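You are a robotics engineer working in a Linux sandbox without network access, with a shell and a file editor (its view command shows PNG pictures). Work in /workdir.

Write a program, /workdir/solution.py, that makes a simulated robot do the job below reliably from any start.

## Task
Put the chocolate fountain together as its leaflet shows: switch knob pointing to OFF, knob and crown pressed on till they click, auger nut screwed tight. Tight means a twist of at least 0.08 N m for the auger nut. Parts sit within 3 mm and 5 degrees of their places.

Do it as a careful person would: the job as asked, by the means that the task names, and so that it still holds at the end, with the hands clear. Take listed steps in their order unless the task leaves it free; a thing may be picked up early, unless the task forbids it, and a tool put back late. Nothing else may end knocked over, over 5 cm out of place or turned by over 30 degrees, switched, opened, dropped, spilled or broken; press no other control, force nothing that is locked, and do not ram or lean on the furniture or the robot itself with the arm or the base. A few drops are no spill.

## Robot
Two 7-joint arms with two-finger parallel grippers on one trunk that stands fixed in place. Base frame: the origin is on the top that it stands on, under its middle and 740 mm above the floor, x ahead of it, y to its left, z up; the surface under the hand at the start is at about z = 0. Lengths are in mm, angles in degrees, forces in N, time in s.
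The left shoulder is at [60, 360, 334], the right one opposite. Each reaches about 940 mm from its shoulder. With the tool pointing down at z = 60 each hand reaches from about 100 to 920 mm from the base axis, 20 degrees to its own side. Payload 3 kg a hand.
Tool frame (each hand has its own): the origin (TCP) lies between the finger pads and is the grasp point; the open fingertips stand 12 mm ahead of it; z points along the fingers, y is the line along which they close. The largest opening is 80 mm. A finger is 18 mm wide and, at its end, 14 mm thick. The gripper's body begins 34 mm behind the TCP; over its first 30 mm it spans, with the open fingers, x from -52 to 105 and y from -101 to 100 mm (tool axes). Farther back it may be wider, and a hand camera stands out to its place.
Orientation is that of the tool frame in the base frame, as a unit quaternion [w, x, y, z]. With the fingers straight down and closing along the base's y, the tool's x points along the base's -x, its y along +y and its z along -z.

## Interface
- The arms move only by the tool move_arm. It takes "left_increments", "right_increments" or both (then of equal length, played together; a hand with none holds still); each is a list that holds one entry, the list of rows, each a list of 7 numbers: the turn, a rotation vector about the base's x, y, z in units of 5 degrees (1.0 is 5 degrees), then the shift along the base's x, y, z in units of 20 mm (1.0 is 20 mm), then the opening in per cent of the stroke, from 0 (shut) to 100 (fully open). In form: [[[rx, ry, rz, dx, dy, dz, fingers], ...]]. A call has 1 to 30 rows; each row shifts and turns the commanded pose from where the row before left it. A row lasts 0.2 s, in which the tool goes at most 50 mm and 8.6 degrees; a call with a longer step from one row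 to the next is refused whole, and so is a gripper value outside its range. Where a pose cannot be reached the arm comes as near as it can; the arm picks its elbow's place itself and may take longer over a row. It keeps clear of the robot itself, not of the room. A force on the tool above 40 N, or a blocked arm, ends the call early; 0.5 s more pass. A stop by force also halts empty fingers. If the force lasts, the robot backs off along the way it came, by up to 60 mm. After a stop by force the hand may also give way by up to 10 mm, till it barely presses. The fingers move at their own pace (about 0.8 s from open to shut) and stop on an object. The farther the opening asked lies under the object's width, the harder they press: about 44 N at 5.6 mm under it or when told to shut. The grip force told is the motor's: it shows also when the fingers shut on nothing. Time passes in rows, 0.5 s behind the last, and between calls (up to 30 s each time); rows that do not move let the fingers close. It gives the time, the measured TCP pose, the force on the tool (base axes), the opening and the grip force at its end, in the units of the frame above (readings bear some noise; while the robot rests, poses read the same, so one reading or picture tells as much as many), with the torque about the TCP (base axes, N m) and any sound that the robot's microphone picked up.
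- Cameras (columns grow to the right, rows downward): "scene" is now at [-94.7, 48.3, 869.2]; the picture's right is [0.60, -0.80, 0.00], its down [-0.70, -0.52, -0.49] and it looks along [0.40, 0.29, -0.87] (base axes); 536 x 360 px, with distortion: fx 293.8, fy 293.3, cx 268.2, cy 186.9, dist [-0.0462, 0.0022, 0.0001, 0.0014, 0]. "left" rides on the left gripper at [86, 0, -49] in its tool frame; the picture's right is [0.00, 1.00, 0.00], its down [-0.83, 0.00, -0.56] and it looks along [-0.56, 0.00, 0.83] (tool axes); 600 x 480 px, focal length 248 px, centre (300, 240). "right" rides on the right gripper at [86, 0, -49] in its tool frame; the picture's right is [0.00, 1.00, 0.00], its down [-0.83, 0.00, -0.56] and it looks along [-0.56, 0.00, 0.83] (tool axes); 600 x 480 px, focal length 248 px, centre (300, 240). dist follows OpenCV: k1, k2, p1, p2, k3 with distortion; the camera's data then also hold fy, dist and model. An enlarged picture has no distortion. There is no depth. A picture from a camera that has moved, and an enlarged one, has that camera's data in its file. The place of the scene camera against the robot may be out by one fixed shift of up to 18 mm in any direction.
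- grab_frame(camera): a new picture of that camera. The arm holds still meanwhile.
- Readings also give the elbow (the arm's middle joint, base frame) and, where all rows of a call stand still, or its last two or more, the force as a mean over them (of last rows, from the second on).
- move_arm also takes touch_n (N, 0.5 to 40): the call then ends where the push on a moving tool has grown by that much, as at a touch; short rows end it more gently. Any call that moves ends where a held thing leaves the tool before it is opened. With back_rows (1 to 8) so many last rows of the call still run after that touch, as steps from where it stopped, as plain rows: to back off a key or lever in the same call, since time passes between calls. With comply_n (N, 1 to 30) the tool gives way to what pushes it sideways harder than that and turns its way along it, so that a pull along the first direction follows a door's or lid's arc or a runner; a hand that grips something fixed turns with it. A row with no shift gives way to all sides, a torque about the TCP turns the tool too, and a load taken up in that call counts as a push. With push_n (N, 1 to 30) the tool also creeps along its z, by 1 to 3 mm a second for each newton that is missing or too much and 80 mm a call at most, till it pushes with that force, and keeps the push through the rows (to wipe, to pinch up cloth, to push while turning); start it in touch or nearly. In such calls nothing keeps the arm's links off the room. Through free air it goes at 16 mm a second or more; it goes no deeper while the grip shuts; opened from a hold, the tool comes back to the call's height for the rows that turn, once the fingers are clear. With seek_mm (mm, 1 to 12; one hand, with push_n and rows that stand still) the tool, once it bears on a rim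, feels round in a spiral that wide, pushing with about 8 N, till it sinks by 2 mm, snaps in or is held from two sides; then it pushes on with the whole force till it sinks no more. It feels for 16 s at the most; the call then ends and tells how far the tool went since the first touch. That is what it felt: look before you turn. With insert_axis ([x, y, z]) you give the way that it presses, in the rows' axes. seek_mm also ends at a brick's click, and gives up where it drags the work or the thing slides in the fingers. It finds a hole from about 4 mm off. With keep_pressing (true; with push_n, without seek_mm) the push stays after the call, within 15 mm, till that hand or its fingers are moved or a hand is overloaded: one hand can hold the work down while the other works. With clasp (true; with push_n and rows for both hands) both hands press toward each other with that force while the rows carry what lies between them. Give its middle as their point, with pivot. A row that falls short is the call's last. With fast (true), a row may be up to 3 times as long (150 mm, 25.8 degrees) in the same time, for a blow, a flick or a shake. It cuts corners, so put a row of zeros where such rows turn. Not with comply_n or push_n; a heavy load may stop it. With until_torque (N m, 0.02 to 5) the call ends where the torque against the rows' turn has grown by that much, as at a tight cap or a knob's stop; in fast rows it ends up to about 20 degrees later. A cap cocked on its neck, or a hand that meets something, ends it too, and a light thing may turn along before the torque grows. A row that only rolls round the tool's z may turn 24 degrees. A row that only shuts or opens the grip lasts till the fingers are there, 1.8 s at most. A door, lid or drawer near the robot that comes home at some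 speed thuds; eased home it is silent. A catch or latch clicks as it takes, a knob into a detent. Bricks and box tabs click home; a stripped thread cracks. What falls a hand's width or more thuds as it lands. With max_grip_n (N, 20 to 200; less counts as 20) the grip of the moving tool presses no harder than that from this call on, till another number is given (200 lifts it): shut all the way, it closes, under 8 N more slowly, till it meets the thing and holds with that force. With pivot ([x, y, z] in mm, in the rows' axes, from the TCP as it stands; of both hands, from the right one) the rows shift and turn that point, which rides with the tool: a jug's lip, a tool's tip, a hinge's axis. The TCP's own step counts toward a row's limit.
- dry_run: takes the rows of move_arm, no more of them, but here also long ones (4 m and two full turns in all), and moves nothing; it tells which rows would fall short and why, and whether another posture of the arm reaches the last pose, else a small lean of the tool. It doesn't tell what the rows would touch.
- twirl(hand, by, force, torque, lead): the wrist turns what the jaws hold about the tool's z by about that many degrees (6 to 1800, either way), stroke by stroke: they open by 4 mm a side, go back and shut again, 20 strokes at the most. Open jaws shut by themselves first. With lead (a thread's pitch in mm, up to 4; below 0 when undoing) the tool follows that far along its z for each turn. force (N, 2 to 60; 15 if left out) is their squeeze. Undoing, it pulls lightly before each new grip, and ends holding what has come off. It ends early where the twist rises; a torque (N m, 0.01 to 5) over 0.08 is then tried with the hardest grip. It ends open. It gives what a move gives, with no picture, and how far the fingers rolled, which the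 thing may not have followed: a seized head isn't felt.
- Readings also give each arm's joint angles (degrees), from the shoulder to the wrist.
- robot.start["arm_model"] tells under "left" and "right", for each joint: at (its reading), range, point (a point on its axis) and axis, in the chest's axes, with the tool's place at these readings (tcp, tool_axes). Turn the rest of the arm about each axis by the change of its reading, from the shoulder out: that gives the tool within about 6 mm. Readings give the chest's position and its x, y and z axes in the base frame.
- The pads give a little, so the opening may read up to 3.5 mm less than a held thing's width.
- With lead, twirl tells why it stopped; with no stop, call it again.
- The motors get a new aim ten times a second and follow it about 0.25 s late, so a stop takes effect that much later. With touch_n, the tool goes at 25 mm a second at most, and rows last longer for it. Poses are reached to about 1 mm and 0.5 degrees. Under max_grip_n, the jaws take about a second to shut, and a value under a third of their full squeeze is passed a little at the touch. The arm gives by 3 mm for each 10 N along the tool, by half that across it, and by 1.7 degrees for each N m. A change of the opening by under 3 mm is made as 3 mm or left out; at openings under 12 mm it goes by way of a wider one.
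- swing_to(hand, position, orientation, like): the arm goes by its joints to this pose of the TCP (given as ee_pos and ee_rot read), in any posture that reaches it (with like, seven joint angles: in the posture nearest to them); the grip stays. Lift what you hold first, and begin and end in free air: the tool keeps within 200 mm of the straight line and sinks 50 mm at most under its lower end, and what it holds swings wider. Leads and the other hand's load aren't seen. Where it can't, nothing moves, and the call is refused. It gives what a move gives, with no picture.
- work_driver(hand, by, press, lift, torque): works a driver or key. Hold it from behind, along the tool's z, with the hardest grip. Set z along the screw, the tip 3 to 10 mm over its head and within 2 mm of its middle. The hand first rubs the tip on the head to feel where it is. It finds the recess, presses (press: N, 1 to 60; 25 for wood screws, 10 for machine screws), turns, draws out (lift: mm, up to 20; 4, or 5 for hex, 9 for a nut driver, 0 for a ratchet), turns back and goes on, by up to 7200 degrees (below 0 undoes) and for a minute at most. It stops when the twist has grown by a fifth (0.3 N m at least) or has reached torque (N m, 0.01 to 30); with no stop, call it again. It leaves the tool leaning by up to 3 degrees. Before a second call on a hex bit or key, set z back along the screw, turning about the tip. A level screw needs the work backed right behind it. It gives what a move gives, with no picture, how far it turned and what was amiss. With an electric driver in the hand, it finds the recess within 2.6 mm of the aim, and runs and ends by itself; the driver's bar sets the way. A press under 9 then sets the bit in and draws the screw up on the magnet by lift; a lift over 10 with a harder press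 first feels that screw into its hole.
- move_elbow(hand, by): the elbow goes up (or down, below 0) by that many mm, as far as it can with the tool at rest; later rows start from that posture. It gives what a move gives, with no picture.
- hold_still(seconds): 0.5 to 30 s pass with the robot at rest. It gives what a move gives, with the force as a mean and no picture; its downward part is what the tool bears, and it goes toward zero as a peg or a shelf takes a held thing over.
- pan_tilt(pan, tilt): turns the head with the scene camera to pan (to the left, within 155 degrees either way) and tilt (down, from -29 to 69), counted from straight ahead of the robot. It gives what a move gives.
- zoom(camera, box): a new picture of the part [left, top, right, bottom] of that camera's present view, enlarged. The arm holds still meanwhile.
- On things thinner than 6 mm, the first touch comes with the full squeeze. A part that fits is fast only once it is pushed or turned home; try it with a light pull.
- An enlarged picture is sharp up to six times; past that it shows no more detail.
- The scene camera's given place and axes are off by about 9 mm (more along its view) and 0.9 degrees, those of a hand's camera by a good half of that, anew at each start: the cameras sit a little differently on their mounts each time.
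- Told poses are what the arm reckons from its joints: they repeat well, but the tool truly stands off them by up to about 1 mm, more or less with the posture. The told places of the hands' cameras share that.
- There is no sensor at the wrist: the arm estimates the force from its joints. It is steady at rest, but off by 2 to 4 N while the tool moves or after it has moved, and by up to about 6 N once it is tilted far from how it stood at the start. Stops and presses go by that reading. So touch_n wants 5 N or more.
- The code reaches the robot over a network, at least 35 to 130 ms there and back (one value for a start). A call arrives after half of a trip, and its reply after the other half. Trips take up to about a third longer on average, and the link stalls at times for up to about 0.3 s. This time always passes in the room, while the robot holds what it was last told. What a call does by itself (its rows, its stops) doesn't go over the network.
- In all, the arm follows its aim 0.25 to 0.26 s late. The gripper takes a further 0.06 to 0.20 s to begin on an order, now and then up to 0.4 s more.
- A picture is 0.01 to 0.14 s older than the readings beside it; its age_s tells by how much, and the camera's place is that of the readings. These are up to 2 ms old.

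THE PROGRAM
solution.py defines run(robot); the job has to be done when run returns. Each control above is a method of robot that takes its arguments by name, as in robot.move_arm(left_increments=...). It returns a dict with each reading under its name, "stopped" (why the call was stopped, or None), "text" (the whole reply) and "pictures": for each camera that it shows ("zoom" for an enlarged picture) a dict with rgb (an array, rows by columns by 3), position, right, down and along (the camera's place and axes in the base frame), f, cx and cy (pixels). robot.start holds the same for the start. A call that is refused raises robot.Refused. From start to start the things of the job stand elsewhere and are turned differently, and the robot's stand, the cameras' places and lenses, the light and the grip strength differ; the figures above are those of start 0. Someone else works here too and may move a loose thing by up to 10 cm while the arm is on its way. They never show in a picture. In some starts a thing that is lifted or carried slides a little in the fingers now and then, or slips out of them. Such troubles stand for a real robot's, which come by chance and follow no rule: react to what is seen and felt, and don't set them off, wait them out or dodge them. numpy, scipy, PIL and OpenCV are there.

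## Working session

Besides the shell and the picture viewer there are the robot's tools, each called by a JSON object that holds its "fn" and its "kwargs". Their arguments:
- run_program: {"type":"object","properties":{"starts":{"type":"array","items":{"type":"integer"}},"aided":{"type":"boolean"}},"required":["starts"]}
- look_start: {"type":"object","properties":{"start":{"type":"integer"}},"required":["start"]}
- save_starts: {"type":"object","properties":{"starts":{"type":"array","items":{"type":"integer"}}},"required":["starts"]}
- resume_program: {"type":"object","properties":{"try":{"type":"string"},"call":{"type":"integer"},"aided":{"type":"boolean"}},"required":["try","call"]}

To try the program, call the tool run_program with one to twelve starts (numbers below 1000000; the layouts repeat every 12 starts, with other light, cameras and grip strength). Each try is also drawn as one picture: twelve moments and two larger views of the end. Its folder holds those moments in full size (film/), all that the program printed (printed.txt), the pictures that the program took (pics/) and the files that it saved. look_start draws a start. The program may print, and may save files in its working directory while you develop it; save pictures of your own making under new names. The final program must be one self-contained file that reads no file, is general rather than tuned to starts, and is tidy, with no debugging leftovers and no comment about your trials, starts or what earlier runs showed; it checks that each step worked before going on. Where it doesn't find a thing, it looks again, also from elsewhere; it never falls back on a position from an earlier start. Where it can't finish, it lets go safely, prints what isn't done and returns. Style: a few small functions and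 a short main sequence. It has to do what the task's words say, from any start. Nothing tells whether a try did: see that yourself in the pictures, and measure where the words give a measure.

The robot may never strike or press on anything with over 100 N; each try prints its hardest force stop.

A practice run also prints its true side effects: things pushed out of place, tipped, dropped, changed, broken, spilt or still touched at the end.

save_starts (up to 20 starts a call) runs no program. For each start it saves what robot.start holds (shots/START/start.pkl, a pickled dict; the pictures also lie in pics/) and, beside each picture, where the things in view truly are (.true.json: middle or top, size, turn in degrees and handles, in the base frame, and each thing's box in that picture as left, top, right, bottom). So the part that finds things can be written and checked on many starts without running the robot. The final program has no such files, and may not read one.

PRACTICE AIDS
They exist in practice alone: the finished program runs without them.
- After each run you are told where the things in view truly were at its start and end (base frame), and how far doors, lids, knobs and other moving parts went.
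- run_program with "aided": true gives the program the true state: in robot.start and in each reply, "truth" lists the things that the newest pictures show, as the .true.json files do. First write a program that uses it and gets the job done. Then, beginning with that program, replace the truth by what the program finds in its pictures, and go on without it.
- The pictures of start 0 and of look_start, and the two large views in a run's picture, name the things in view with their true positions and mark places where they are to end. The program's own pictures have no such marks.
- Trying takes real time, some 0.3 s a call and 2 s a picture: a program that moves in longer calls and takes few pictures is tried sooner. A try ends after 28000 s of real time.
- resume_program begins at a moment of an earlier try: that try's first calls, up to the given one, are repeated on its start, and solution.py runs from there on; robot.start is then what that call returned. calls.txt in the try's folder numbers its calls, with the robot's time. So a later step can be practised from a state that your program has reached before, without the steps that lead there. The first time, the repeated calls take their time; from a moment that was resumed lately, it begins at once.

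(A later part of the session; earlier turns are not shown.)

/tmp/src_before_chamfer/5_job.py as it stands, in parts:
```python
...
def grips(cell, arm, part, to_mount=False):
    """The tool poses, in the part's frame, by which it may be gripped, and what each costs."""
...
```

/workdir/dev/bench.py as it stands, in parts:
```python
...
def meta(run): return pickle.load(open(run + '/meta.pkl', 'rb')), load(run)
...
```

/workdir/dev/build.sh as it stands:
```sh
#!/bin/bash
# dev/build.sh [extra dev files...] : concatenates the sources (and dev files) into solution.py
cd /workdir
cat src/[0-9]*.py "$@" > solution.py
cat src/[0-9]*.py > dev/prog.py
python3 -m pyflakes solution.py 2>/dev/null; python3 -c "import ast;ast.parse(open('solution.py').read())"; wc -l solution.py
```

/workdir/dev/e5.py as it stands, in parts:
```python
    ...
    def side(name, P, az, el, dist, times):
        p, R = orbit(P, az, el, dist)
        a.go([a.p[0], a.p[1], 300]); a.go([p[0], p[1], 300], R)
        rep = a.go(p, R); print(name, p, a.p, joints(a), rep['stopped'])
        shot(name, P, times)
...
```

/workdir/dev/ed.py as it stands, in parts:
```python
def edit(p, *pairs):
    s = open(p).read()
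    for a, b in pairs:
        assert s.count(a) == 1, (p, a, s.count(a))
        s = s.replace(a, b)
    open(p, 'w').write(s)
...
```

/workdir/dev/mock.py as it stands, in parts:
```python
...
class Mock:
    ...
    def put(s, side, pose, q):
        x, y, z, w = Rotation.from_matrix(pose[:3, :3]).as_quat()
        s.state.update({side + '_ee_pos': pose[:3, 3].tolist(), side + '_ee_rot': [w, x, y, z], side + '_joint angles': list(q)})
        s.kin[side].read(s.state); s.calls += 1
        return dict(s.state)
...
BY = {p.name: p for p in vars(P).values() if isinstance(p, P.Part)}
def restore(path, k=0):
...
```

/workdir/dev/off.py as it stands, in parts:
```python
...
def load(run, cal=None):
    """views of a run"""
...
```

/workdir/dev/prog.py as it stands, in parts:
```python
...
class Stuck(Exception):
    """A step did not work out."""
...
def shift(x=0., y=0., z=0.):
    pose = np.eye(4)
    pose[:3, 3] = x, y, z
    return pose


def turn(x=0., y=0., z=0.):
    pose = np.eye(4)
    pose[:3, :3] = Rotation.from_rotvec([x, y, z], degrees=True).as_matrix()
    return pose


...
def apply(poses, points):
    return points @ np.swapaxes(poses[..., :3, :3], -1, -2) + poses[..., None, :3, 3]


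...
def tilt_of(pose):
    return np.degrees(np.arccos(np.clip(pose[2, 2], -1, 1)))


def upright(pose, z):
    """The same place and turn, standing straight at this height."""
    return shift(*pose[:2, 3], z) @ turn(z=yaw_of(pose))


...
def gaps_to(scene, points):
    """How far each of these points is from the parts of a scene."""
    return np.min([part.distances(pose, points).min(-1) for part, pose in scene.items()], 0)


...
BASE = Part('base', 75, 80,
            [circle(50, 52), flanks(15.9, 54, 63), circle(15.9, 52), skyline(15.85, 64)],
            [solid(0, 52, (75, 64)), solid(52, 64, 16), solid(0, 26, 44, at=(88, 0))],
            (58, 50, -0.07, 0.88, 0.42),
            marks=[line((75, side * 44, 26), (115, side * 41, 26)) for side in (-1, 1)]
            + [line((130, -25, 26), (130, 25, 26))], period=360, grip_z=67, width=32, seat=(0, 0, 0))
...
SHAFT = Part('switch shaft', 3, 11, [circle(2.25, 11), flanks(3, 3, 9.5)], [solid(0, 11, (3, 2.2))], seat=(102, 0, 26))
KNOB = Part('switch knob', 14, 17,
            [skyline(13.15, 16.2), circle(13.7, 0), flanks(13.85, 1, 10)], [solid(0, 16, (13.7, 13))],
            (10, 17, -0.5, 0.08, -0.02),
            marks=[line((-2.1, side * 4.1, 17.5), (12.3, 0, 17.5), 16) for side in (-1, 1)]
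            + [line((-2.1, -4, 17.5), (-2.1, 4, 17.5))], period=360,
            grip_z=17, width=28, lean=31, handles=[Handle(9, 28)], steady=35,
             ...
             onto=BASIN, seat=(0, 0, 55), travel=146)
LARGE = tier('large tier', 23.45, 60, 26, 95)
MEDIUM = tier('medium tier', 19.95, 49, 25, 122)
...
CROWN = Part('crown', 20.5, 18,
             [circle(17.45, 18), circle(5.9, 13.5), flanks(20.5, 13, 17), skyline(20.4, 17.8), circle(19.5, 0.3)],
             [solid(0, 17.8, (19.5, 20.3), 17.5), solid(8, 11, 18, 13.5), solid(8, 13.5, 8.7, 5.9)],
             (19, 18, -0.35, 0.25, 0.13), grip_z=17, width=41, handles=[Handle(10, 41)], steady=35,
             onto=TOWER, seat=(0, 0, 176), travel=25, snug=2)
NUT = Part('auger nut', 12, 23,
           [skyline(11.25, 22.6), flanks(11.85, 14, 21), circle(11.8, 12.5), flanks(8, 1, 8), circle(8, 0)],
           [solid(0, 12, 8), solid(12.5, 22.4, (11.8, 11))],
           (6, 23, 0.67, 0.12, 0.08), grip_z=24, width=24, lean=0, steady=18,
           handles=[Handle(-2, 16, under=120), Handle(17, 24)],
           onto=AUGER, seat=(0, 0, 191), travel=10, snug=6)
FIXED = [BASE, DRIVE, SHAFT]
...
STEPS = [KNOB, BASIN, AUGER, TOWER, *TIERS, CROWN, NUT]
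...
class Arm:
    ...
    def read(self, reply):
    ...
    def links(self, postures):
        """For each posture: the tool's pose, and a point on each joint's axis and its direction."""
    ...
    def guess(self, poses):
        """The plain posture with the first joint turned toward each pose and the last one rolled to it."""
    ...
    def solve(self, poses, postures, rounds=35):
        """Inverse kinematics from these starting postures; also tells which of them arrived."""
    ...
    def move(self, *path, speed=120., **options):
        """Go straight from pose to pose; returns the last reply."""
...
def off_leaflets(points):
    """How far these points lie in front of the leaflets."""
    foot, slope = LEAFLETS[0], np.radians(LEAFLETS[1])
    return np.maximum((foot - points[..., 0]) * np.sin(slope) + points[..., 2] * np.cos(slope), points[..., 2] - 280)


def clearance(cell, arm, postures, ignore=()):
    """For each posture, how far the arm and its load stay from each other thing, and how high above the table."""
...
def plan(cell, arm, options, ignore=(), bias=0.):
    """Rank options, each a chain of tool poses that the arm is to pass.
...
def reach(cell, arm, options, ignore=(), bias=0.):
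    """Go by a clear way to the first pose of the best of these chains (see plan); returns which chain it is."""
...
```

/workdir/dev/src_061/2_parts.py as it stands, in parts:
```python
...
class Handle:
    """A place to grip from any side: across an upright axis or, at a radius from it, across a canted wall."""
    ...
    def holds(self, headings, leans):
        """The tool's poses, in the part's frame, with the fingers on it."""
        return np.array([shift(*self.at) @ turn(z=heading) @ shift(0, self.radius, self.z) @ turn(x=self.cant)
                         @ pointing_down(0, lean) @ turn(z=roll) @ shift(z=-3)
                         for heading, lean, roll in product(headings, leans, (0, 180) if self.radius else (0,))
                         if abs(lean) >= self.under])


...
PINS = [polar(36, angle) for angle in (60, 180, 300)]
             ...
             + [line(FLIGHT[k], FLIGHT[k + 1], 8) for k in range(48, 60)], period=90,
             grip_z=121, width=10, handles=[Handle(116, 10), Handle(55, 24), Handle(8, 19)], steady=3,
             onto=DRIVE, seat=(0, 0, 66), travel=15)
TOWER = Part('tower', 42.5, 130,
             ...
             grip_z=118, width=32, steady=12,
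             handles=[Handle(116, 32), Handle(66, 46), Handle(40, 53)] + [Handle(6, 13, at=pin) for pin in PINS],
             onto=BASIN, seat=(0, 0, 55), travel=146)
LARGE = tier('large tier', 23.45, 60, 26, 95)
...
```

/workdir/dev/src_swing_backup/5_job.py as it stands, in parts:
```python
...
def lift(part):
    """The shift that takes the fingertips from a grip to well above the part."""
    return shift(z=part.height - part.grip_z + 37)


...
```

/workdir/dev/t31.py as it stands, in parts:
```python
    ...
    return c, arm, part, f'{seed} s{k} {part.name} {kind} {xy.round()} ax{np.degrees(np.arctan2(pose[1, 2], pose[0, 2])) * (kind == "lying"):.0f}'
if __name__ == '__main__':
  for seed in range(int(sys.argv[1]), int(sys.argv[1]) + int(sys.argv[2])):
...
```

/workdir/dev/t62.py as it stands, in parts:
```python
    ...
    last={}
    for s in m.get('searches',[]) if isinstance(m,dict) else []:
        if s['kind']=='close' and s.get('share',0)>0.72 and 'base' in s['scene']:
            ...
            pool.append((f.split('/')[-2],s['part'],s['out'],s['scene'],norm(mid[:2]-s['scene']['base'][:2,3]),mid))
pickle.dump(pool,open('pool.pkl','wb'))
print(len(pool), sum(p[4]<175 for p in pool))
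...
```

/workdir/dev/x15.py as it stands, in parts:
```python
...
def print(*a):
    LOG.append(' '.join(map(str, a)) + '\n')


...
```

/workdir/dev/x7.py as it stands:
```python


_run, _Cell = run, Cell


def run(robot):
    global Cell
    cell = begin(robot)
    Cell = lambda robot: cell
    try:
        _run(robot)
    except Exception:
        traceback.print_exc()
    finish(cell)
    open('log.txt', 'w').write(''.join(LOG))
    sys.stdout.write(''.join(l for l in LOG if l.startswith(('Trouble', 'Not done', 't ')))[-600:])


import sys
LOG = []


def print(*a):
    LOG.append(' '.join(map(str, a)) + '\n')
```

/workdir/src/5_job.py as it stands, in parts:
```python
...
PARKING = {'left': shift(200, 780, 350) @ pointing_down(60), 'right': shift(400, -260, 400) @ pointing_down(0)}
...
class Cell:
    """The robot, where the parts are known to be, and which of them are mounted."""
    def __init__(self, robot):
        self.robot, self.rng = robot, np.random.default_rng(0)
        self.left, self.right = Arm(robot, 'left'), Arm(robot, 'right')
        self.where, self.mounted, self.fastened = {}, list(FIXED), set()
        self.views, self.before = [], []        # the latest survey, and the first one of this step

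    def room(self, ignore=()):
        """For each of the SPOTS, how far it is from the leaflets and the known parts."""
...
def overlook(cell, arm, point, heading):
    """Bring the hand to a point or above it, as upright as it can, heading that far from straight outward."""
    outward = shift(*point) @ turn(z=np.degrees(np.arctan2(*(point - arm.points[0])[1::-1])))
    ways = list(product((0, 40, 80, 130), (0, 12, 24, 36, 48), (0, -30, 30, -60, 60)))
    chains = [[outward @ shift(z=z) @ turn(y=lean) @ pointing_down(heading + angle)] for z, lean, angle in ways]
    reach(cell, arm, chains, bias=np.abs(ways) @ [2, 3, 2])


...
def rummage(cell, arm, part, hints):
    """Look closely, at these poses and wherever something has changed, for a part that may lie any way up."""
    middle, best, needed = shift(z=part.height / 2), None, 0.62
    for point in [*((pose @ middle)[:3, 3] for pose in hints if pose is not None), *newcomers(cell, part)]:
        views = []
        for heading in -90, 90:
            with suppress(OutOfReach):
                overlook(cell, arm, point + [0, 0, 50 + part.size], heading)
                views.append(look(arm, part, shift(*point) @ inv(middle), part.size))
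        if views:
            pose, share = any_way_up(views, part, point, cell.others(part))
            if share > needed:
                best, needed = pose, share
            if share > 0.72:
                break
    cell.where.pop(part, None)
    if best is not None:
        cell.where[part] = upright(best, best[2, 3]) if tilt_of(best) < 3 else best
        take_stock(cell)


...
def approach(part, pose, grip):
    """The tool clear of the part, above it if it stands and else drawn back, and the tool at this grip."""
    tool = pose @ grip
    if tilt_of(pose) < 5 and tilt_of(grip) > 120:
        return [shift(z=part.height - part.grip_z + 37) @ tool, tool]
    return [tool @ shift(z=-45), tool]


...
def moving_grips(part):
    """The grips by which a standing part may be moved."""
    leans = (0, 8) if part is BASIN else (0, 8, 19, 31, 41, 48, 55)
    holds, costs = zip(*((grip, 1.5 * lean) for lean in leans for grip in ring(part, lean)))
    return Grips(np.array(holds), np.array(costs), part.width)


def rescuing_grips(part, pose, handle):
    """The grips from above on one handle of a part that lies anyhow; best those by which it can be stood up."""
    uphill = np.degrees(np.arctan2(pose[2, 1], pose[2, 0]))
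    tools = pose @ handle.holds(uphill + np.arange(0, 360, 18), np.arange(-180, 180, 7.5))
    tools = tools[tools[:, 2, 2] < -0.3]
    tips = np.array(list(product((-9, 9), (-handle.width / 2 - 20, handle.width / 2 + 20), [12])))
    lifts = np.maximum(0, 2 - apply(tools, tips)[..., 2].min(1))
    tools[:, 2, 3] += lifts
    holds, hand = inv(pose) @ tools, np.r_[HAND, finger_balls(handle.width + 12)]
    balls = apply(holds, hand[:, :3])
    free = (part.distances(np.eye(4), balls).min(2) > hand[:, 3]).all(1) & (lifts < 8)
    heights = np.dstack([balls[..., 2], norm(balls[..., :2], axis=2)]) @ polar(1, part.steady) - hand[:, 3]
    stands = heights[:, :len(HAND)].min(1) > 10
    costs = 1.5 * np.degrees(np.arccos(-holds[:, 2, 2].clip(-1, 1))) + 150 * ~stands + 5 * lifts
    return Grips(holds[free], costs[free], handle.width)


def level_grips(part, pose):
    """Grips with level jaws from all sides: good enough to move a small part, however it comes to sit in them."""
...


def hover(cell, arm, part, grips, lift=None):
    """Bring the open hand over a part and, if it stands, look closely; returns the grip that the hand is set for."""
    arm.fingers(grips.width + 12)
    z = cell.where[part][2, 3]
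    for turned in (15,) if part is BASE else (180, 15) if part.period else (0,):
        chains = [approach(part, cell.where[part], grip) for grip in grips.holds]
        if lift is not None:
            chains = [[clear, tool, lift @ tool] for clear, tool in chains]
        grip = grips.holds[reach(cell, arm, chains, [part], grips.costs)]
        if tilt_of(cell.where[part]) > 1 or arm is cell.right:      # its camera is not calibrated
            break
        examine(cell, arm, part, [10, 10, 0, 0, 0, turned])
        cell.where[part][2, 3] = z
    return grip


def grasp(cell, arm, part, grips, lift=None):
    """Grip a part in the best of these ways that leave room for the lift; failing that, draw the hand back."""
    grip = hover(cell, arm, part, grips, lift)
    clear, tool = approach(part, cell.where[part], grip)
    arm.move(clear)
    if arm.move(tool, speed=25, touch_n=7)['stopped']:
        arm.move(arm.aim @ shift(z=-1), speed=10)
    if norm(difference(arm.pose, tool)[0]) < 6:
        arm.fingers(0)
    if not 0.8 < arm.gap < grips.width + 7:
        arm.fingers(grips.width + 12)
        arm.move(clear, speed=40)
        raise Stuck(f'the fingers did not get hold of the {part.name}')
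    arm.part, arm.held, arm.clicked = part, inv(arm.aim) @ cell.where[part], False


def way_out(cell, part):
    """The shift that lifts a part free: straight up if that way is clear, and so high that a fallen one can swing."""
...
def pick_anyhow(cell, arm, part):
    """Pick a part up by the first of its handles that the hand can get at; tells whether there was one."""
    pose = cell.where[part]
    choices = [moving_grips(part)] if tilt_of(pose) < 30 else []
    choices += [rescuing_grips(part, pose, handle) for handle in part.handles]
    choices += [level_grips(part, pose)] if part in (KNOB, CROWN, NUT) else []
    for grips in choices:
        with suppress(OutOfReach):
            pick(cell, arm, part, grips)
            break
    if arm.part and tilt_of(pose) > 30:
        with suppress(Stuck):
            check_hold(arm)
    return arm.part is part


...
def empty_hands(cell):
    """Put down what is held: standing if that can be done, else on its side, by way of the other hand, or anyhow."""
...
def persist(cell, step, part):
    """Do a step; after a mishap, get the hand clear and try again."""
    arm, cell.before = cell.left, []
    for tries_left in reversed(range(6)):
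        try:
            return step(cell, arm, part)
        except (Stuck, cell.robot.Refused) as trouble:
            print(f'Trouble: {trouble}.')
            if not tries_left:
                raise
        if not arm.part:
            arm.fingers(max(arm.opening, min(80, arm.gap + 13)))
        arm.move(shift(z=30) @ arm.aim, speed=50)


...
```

```bash
cd /workdir/dev && export OMP_NUM_THREADS=1 OPENBLAS_NUM_THREADS=1; cat > t63.py <<'E'
# share of real fallen poses (turned about the fountain) that can be gripped: t63.py SHARD
from t31 import *
pool=pickle.load(open('pool.pkl','rb'))
def make(entry,angle=0):
    run,name,pose,scene,dist,mid=entry
    r=Mock(0); r.verbose=False; r.state['stopped']=None; c=Cell(r); part=BY[name]
    c.where={BY[k]:v for k,v in scene.items()}; c.mounted=FIXED+STEPS[:STEPS.index(part)]
    if any(p not in c.where for p in c.mounted): return None
    b=shift(*c.where[BASE][:2,3]); pose=b@turn(z=angle)@inv(b)@pose
    if tilt_of(pose)<3: pose=upright(pose,pose[2,3])
    if angle:
        loose={p:v for p,v in c.where.items() if p not in c.mounted or p in (KNOB,SHAFT)}
        pts=apply(pose,part.rims); nose=apply(inv(c.where[BASE]),pts)
        if gaps_to(loose,pts).min()<1 or off_leaflets(pts).min()<0 or ((norm(nose[:,:2]-[88,0],axis=1)<44)&(nose[:,2]<26)).any(): return None
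    c.where[part]=pose
    for arm in c.left,c.right:
        q=arm.solve(PARKING[arm.side][None],arm.guess(PARKING[arm.side][None]))[0][0]; arm.read(r.put(arm.side,PARKING[arm.side],q)); arm.aim=arm.pose
    return c,part
def can_pick(c,part):
    pose=c.where[part]; lift=way_out(c,part)
    choices=[moving_grips(part)] if tilt_of(pose)<30 else []
    choices+=[rescuing_grips(part,pose,h) for h in part.handles]+([level_grips(part,pose)] if part in (KNOB,CROWN,NUT) else [])
    for arm in c.left,c.right:
        for i,g in enumerate(choices):
            arm.opening=g.width+12
            ch=[approach(part,pose,h) for h in g.holds]
            if plan(c,arm,[[a,b,lift@b] for a,b in ch],[part]): return arm.side[0]+str(i)
        arm.opening=80
    return None
if __name__=='__main__':
    out=[]
    for k,e in list(enumerate(pool))[int(sys.argv[1])::2]:
        if e[4]<15 and tilt_of(e[2])<5: continue
        on=e[5][2]>60
        for angle in (range(0,360,60) if on else range(0,360,120) if e[4]<140 else [0]):
            m=make(e,angle)
            if m: out.append((k,angle,e[1],on,e[4],(m[0].where[m[1]]@shift(z=m[1].height/2))[:3,3],tilt_of(e[2]),can_pick(*m)))
    pickle.dump(out,open(f'/tmp/pick{sys.argv[1]}.pkl','wb'))
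E
cat > t64.py <<'E'
import pickle,numpy as np
from collections import Counter
o=sum((pickle.load(open(f'/tmp/pick{i}.pkl','rb')) for i in (0,1)),[])
real=[x for x in o if x[1]==0]; print('real',len(real),'no grip',sum(x[7] is None for x in real))
T,F=Counter(),Counter()
for x in o:
    key=(x[2],'on' if x[3] else 'near' if x[4]<140 else 'far'); T[key]+=1; F[key]+=x[7] is None
print('; '.join(f'{k[0]} {k[1]} {F[k]}/{T[k]}' for k in sorted(T) if F[k]), '| all', sum(F.values()), len(o))
for x in real:
    if x[7] is None: print(x[0],x[2],x[5].round(),round(x[6]),end=' | ')
E
cd .. && dev/build.sh >/dev/null; cd dev; time (python3 t63.py 0 & python3 t63.py 1; wait); python3 t64.py
```

```text
real 228 no grip 6
auger on 6/36; auger nut far 2/62; basin on 3/27; crown on 1/6; small tier near 1/8; switch knob far 1/16; tower on 5/24 | all 19 334
342 auger nut [172. 430.  11.] 0 | 358 switch knob [230. 448.   8.] 179 | 362 small tier [497. 463.  39.] 60 | 169 basin [276. 353.  62.] 155 | 321 auger nut [465. 668.  15.] 154 | 367 auger [331. 500.  85.] 71 | 
real	1m29.092s
user	2m38.684s
sys	0m0.705s
```

```bash
cd /workdir/dev && export OMP_NUM_THREADS=1 OPENBLAS_NUM_THREADS=1; cat > t65.py <<'E'
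from t31 import *
m=pickle.load(open('/workdir/runs/065_start168/meta.pkl','rb'))
F=[f for f in m['fits'][150:200] if f['part']=='large tier' and f['pivot'][2,2]!=1]
F.sort(key=lambda f:-f['share'])
for f in F[:3]: print(round(f['share'],2), (inv(f['tool'])@f['out'])[:3,3], (inv(f['tool'])@f['out'])[:3,2], (f['out']@shift(z=13))[:3,3], f['out'][:3,2])
f=m['fits'][150]; print('assumed',(inv(f['tool'])@f['pose'])[:3,3],(inv(f['tool'])@f['pose'])[:3,2], 'tool',f['tool'][:3,3],f['tool'][:3,2])
s=[s for s in m['searches'] if s['kind']=='close'][-1]
for held in (inv(f['tool'])@f['pose'], inv(F[0]['tool'])@F[0]['out']):
    r,c=restore('/workdir/runs/065_start168/ck_large_tier_held.pkl',0); r.verbose=False; r.state['stopped']=None
    arm=c.left; q=arm.solve(f['tool'][None],arm.guess(f['tool'][None]))[0][0]; arm.read(r.put('left',f['tool'],q)); arm.aim=arm.pose; arm.held=held; arm.opening=0; arm.gap=3
    _r=prog.route
    def show(cell,a,goal):
        w=_r(cell,a,goal)
        if w is not None and a.part:
            T=a.links(w)[0]; g=clearance(cell,a,w)[0]
            for t,gg in list(zip(T,g))[:16:2]: print('   ',t[:3,3].round(),t[:3,2],'load',(t@held@shift(z=13))[:3,3].round(),'leaf gap',round(gg[0]))
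            print('   n',len(w)); raise SystemError
        return w
    prog.route=show
    try: empty_hands(c)
    except SystemError: pass
    prog.route=_r
E
python3 t65.py; grep -o "[a-z ]*leaflet middle[^;]*" ../runs/065_start168/printed.txt | head -3; python3 - <<'E'
import json,glob
for f in glob.glob('/workdir/shots/0/pics/*.true.json'):
    for t in json.load(open(f))['things']:
        if 'leaflet' in t['name']: print(t['name'],t['centre'],t.get('size'),t['foot_top_z'])
E
```

```text
0.87 [41.9 36.7  8.9] [ 0.7 -0.6  0.5] [537.7 550.5 182.7] [-0.8 -0.1 -0.5]
0.87 [13.  50.4 14.2] [ 0.3 -0.6  0.8] [574.6 553.6 174.2] [-0.5 -0.  -0.9]
0.77 [-21.8 -49.8  29.1] [-0.4  0.5  0.7] [580.1 472.1 121.4] [ 0.6  0.6 -0.5]
assumed [  5.6 -41.4  -2.9] [-0.7  0.   0.7] tool [572.  501.5 177.4] [ 0.   0.4 -0.9]
    [563. 488. 178.] [-0.   0.4 -0.9] load [547. 455. 158.] leaf gap 19
    [542. 456. 180.] [-0.1  0.3 -0.9] load [521. 422. 165.] leaf gap 36
    [519. 417. 182.] [-0.2  0.2 -1. ] load [494. 385. 175.] leaf gap 38
    [495. 372. 187.] [-0.3  0.  -0.9] load [466. 342. 188.] leaf gap 42
    [470. 323. 196.] [-0.4 -0.1 -0.9] load [438. 297. 205.] leaf gap 51
    [445. 269. 210.] [-0.5 -0.3 -0.8] load [411. 252. 227.] leaf gap 64
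    [420. 215. 232.] [-0.5 -0.4 -0.7] load [385. 207. 253.] leaf gap 84
    [396. 162. 262.] [-0.6 -0.6 -0.6] load [360. 164. 284.] leaf gap 113
   n 19
    [565. 481. 182.] [-0.   0.4 -0.9] load [526. 527. 186.] leaf gap 22
    [546. 433. 191.] [-0.1  0.3 -1. ] load [500. 471. 192.] leaf gap 43
    [523. 376. 202.] [-0.2  0.1 -1. ] load [471. 406. 202.] leaf gap 62
    [496. 311. 216.] [-0.3 -0.1 -1. ] load [440. 334. 217.] leaf gap 86
    [464. 242. 238.] [-0.4 -0.2 -0.9] load [407. 259. 242.] leaf gap 116
    [429. 172. 269.] [-0.5 -0.4 -0.8] load [371. 186. 278.] leaf gap 153
    [390. 106. 312.] [-0.6 -0.6 -0.6] load [334. 119. 327.] leaf gap 194
   n 14
pump leaflet [589.0, 140.0, 133.0] [420.0, 193.0, 265.0] [0.0, 265.0]
pump leaflet [589.0, 140.0, 133.0] [420.0, 193.0, 265.0] [0.0, 265.0]
pump leaflet [589.0, 140.0, 133.0] [420.0, 193.0, 265.0] [0.0, 265.0]
```

```bash
cd /workdir && export OMP_NUM_THREADS=1 OPENBLAS_NUM_THREADS=1; PYTHONPATH=dev python3 - <<'E'
from ed import *
edit('src/2_parts.py',
('''grip_z=121, width=10, handles=[Handle(116, 10), Handle(55, 24), Handle(8, 19)], steady=3,
''','''grip_z=121, width=10, steady=3,
             handles=[Handle(116, 10), Handle(55, 24), Handle(85, 24), Handle(8, 19), Handle(130, 6)],
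'''),
('''             handles=[Handle(116, 32), Handle(66, 46), Handle(40, 53)] + [Handle(6, 13, at=pin) for pin in PINS],
''','''             handles=[Handle(116, 32), Handle(90, 39), Handle(66, 46), Handle(40, 53)]
             + [Handle(6, 13, at=pin) for pin in PINS],
'''))
edit('src/5_job.py',
('''    tools = tools[tools[:, 2, 2] < -0.3]
''','''    tools = tools[tools[:, 2, 2] < -0.3] @ shift(z=-shy)
'''),
('''def rescuing_grips(part, pose, handle):
    """The grips from above on one handle of a part that lies anyhow; best those by which it can be stood up."""
''','''def rescuing_grips(part, pose, handle, shy=0.):
    """The grips from above on one handle of a part that lies anyhow; best those by which it can be stood up.

    Where there is little room, the fingers may stop `shy` of their full depth.
    """
'''),
('''    choices += [rescuing_grips(part, pose, handle) for handle in part.handles]
''','''    choices += [rescuing_grips(part, pose, handle, shy) for shy in (0, 4) for handle in part.handles]
'''),
('''overlook(cell, arm, point + [0, 0, 50 + part.size], heading)''','''overlook(cell, arm, point + [0, 0, 40 + 2 * part.size], heading)'''),
('''        self.views, self.before = [], []        # the latest survey, and the first one of this step
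''','''        self.views, self.before = [], []        # the latest survey, and the first one of this step
        self.misses = []                        # the tool's poses in the grasps of this step that failed
'''),
('''def hover(cell, arm, part, grips, lift=None):''','''def misgivings(cell, tools):
    """What each of these poses of the tool costs for being like a grasp that failed."""
    likeness = [(norm((tools - miss)[:, :3, 3], axis=1) < 25) * (tools[:, :3, 1] @ miss[:3, 1]) ** 4
                * (tools[:, :3, 2] @ miss[:3, 2]) ** 4 for miss in cell.misses]
    return 300 * np.sum(likeness, 0)


def hover(cell, arm, part, grips, lift=None):'''),
('''        grip = grips.holds[reach(cell, arm, chains, [part], grips.costs)]
''','''        costs = grips.costs + misgivings(cell, cell.where[part] @ grips.holds)
        grip = grips.holds[reach(cell, arm, chains, [part], costs)]
'''),
('''        arm.move(clear, speed=40)
        raise Stuck(f'the fingers did''','''        arm.move(clear, speed=40)
        cell.misses.append(tool)
        raise Stuck(f'the fingers did'''),
('''    arm, cell.before = cell.left, []
''','''    arm, cell.before, cell.misses = cell.left, [], []
'''))
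E
sed -i 's/choices+=\[rescuing_grips(part,pose,h) for h in part.handles\]/choices+=[rescuing_grips(part,pose,h,s) for s in (0,4) for h in part.handles]/' dev/t63.py; awk 'length>120' src/*.py; dev/build.sh >/dev/null; cd dev;  (python3 t63.py 0 & python3 t63.py 1; wait); python3 t64.py; python3 - <<'E'
import pickle
o=sum((pickle.load(open(f'/tmp/pick{i}.pkl','rb')) for i in (0,1)),[])
print()
for x in o:
    if x[7] is None and x[3]: print(x[0],x[1],x[2],x[5].round(),round(x[6]),end=' | ')
E
```

```text
real 228 no grip 5
auger nut far 2/62; basin on 3/27; crown on 1/6; small tier near 1/8; switch knob far 1/16; tower on 4/24 | all 12 334
342 auger nut [172. 430.  11.] 0 | 358 switch knob [230. 448.   8.] 179 | 362 small tier [497. 463.  39.] 60 | 169 basin [276. 353.  62.] 155 | 321 auger nut [465. 668.  15.] 154 | 
198 60 tower [ 85. 434.  65.] 0 | 338 60 tower [ 37. 382.  65.] 0 | 374 240 crown [319. 480. 112.] 80 | 169 0 basin [276. 353.  62.] 155 | 169 60 basin [433. 333.  62.] 155 | 169 240 basin [310. 625.  62.] 155 | 347 60 tower [-16. 367.  65.] 0 | 349 60 tower [ 99. 305.  64.] 0 | 
```

```bash
cd /workdir && cp -r src dev/src_066 && dev/build.sh dev/dbg.py dev/x7.py
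```

```text
1754 solution.py
```

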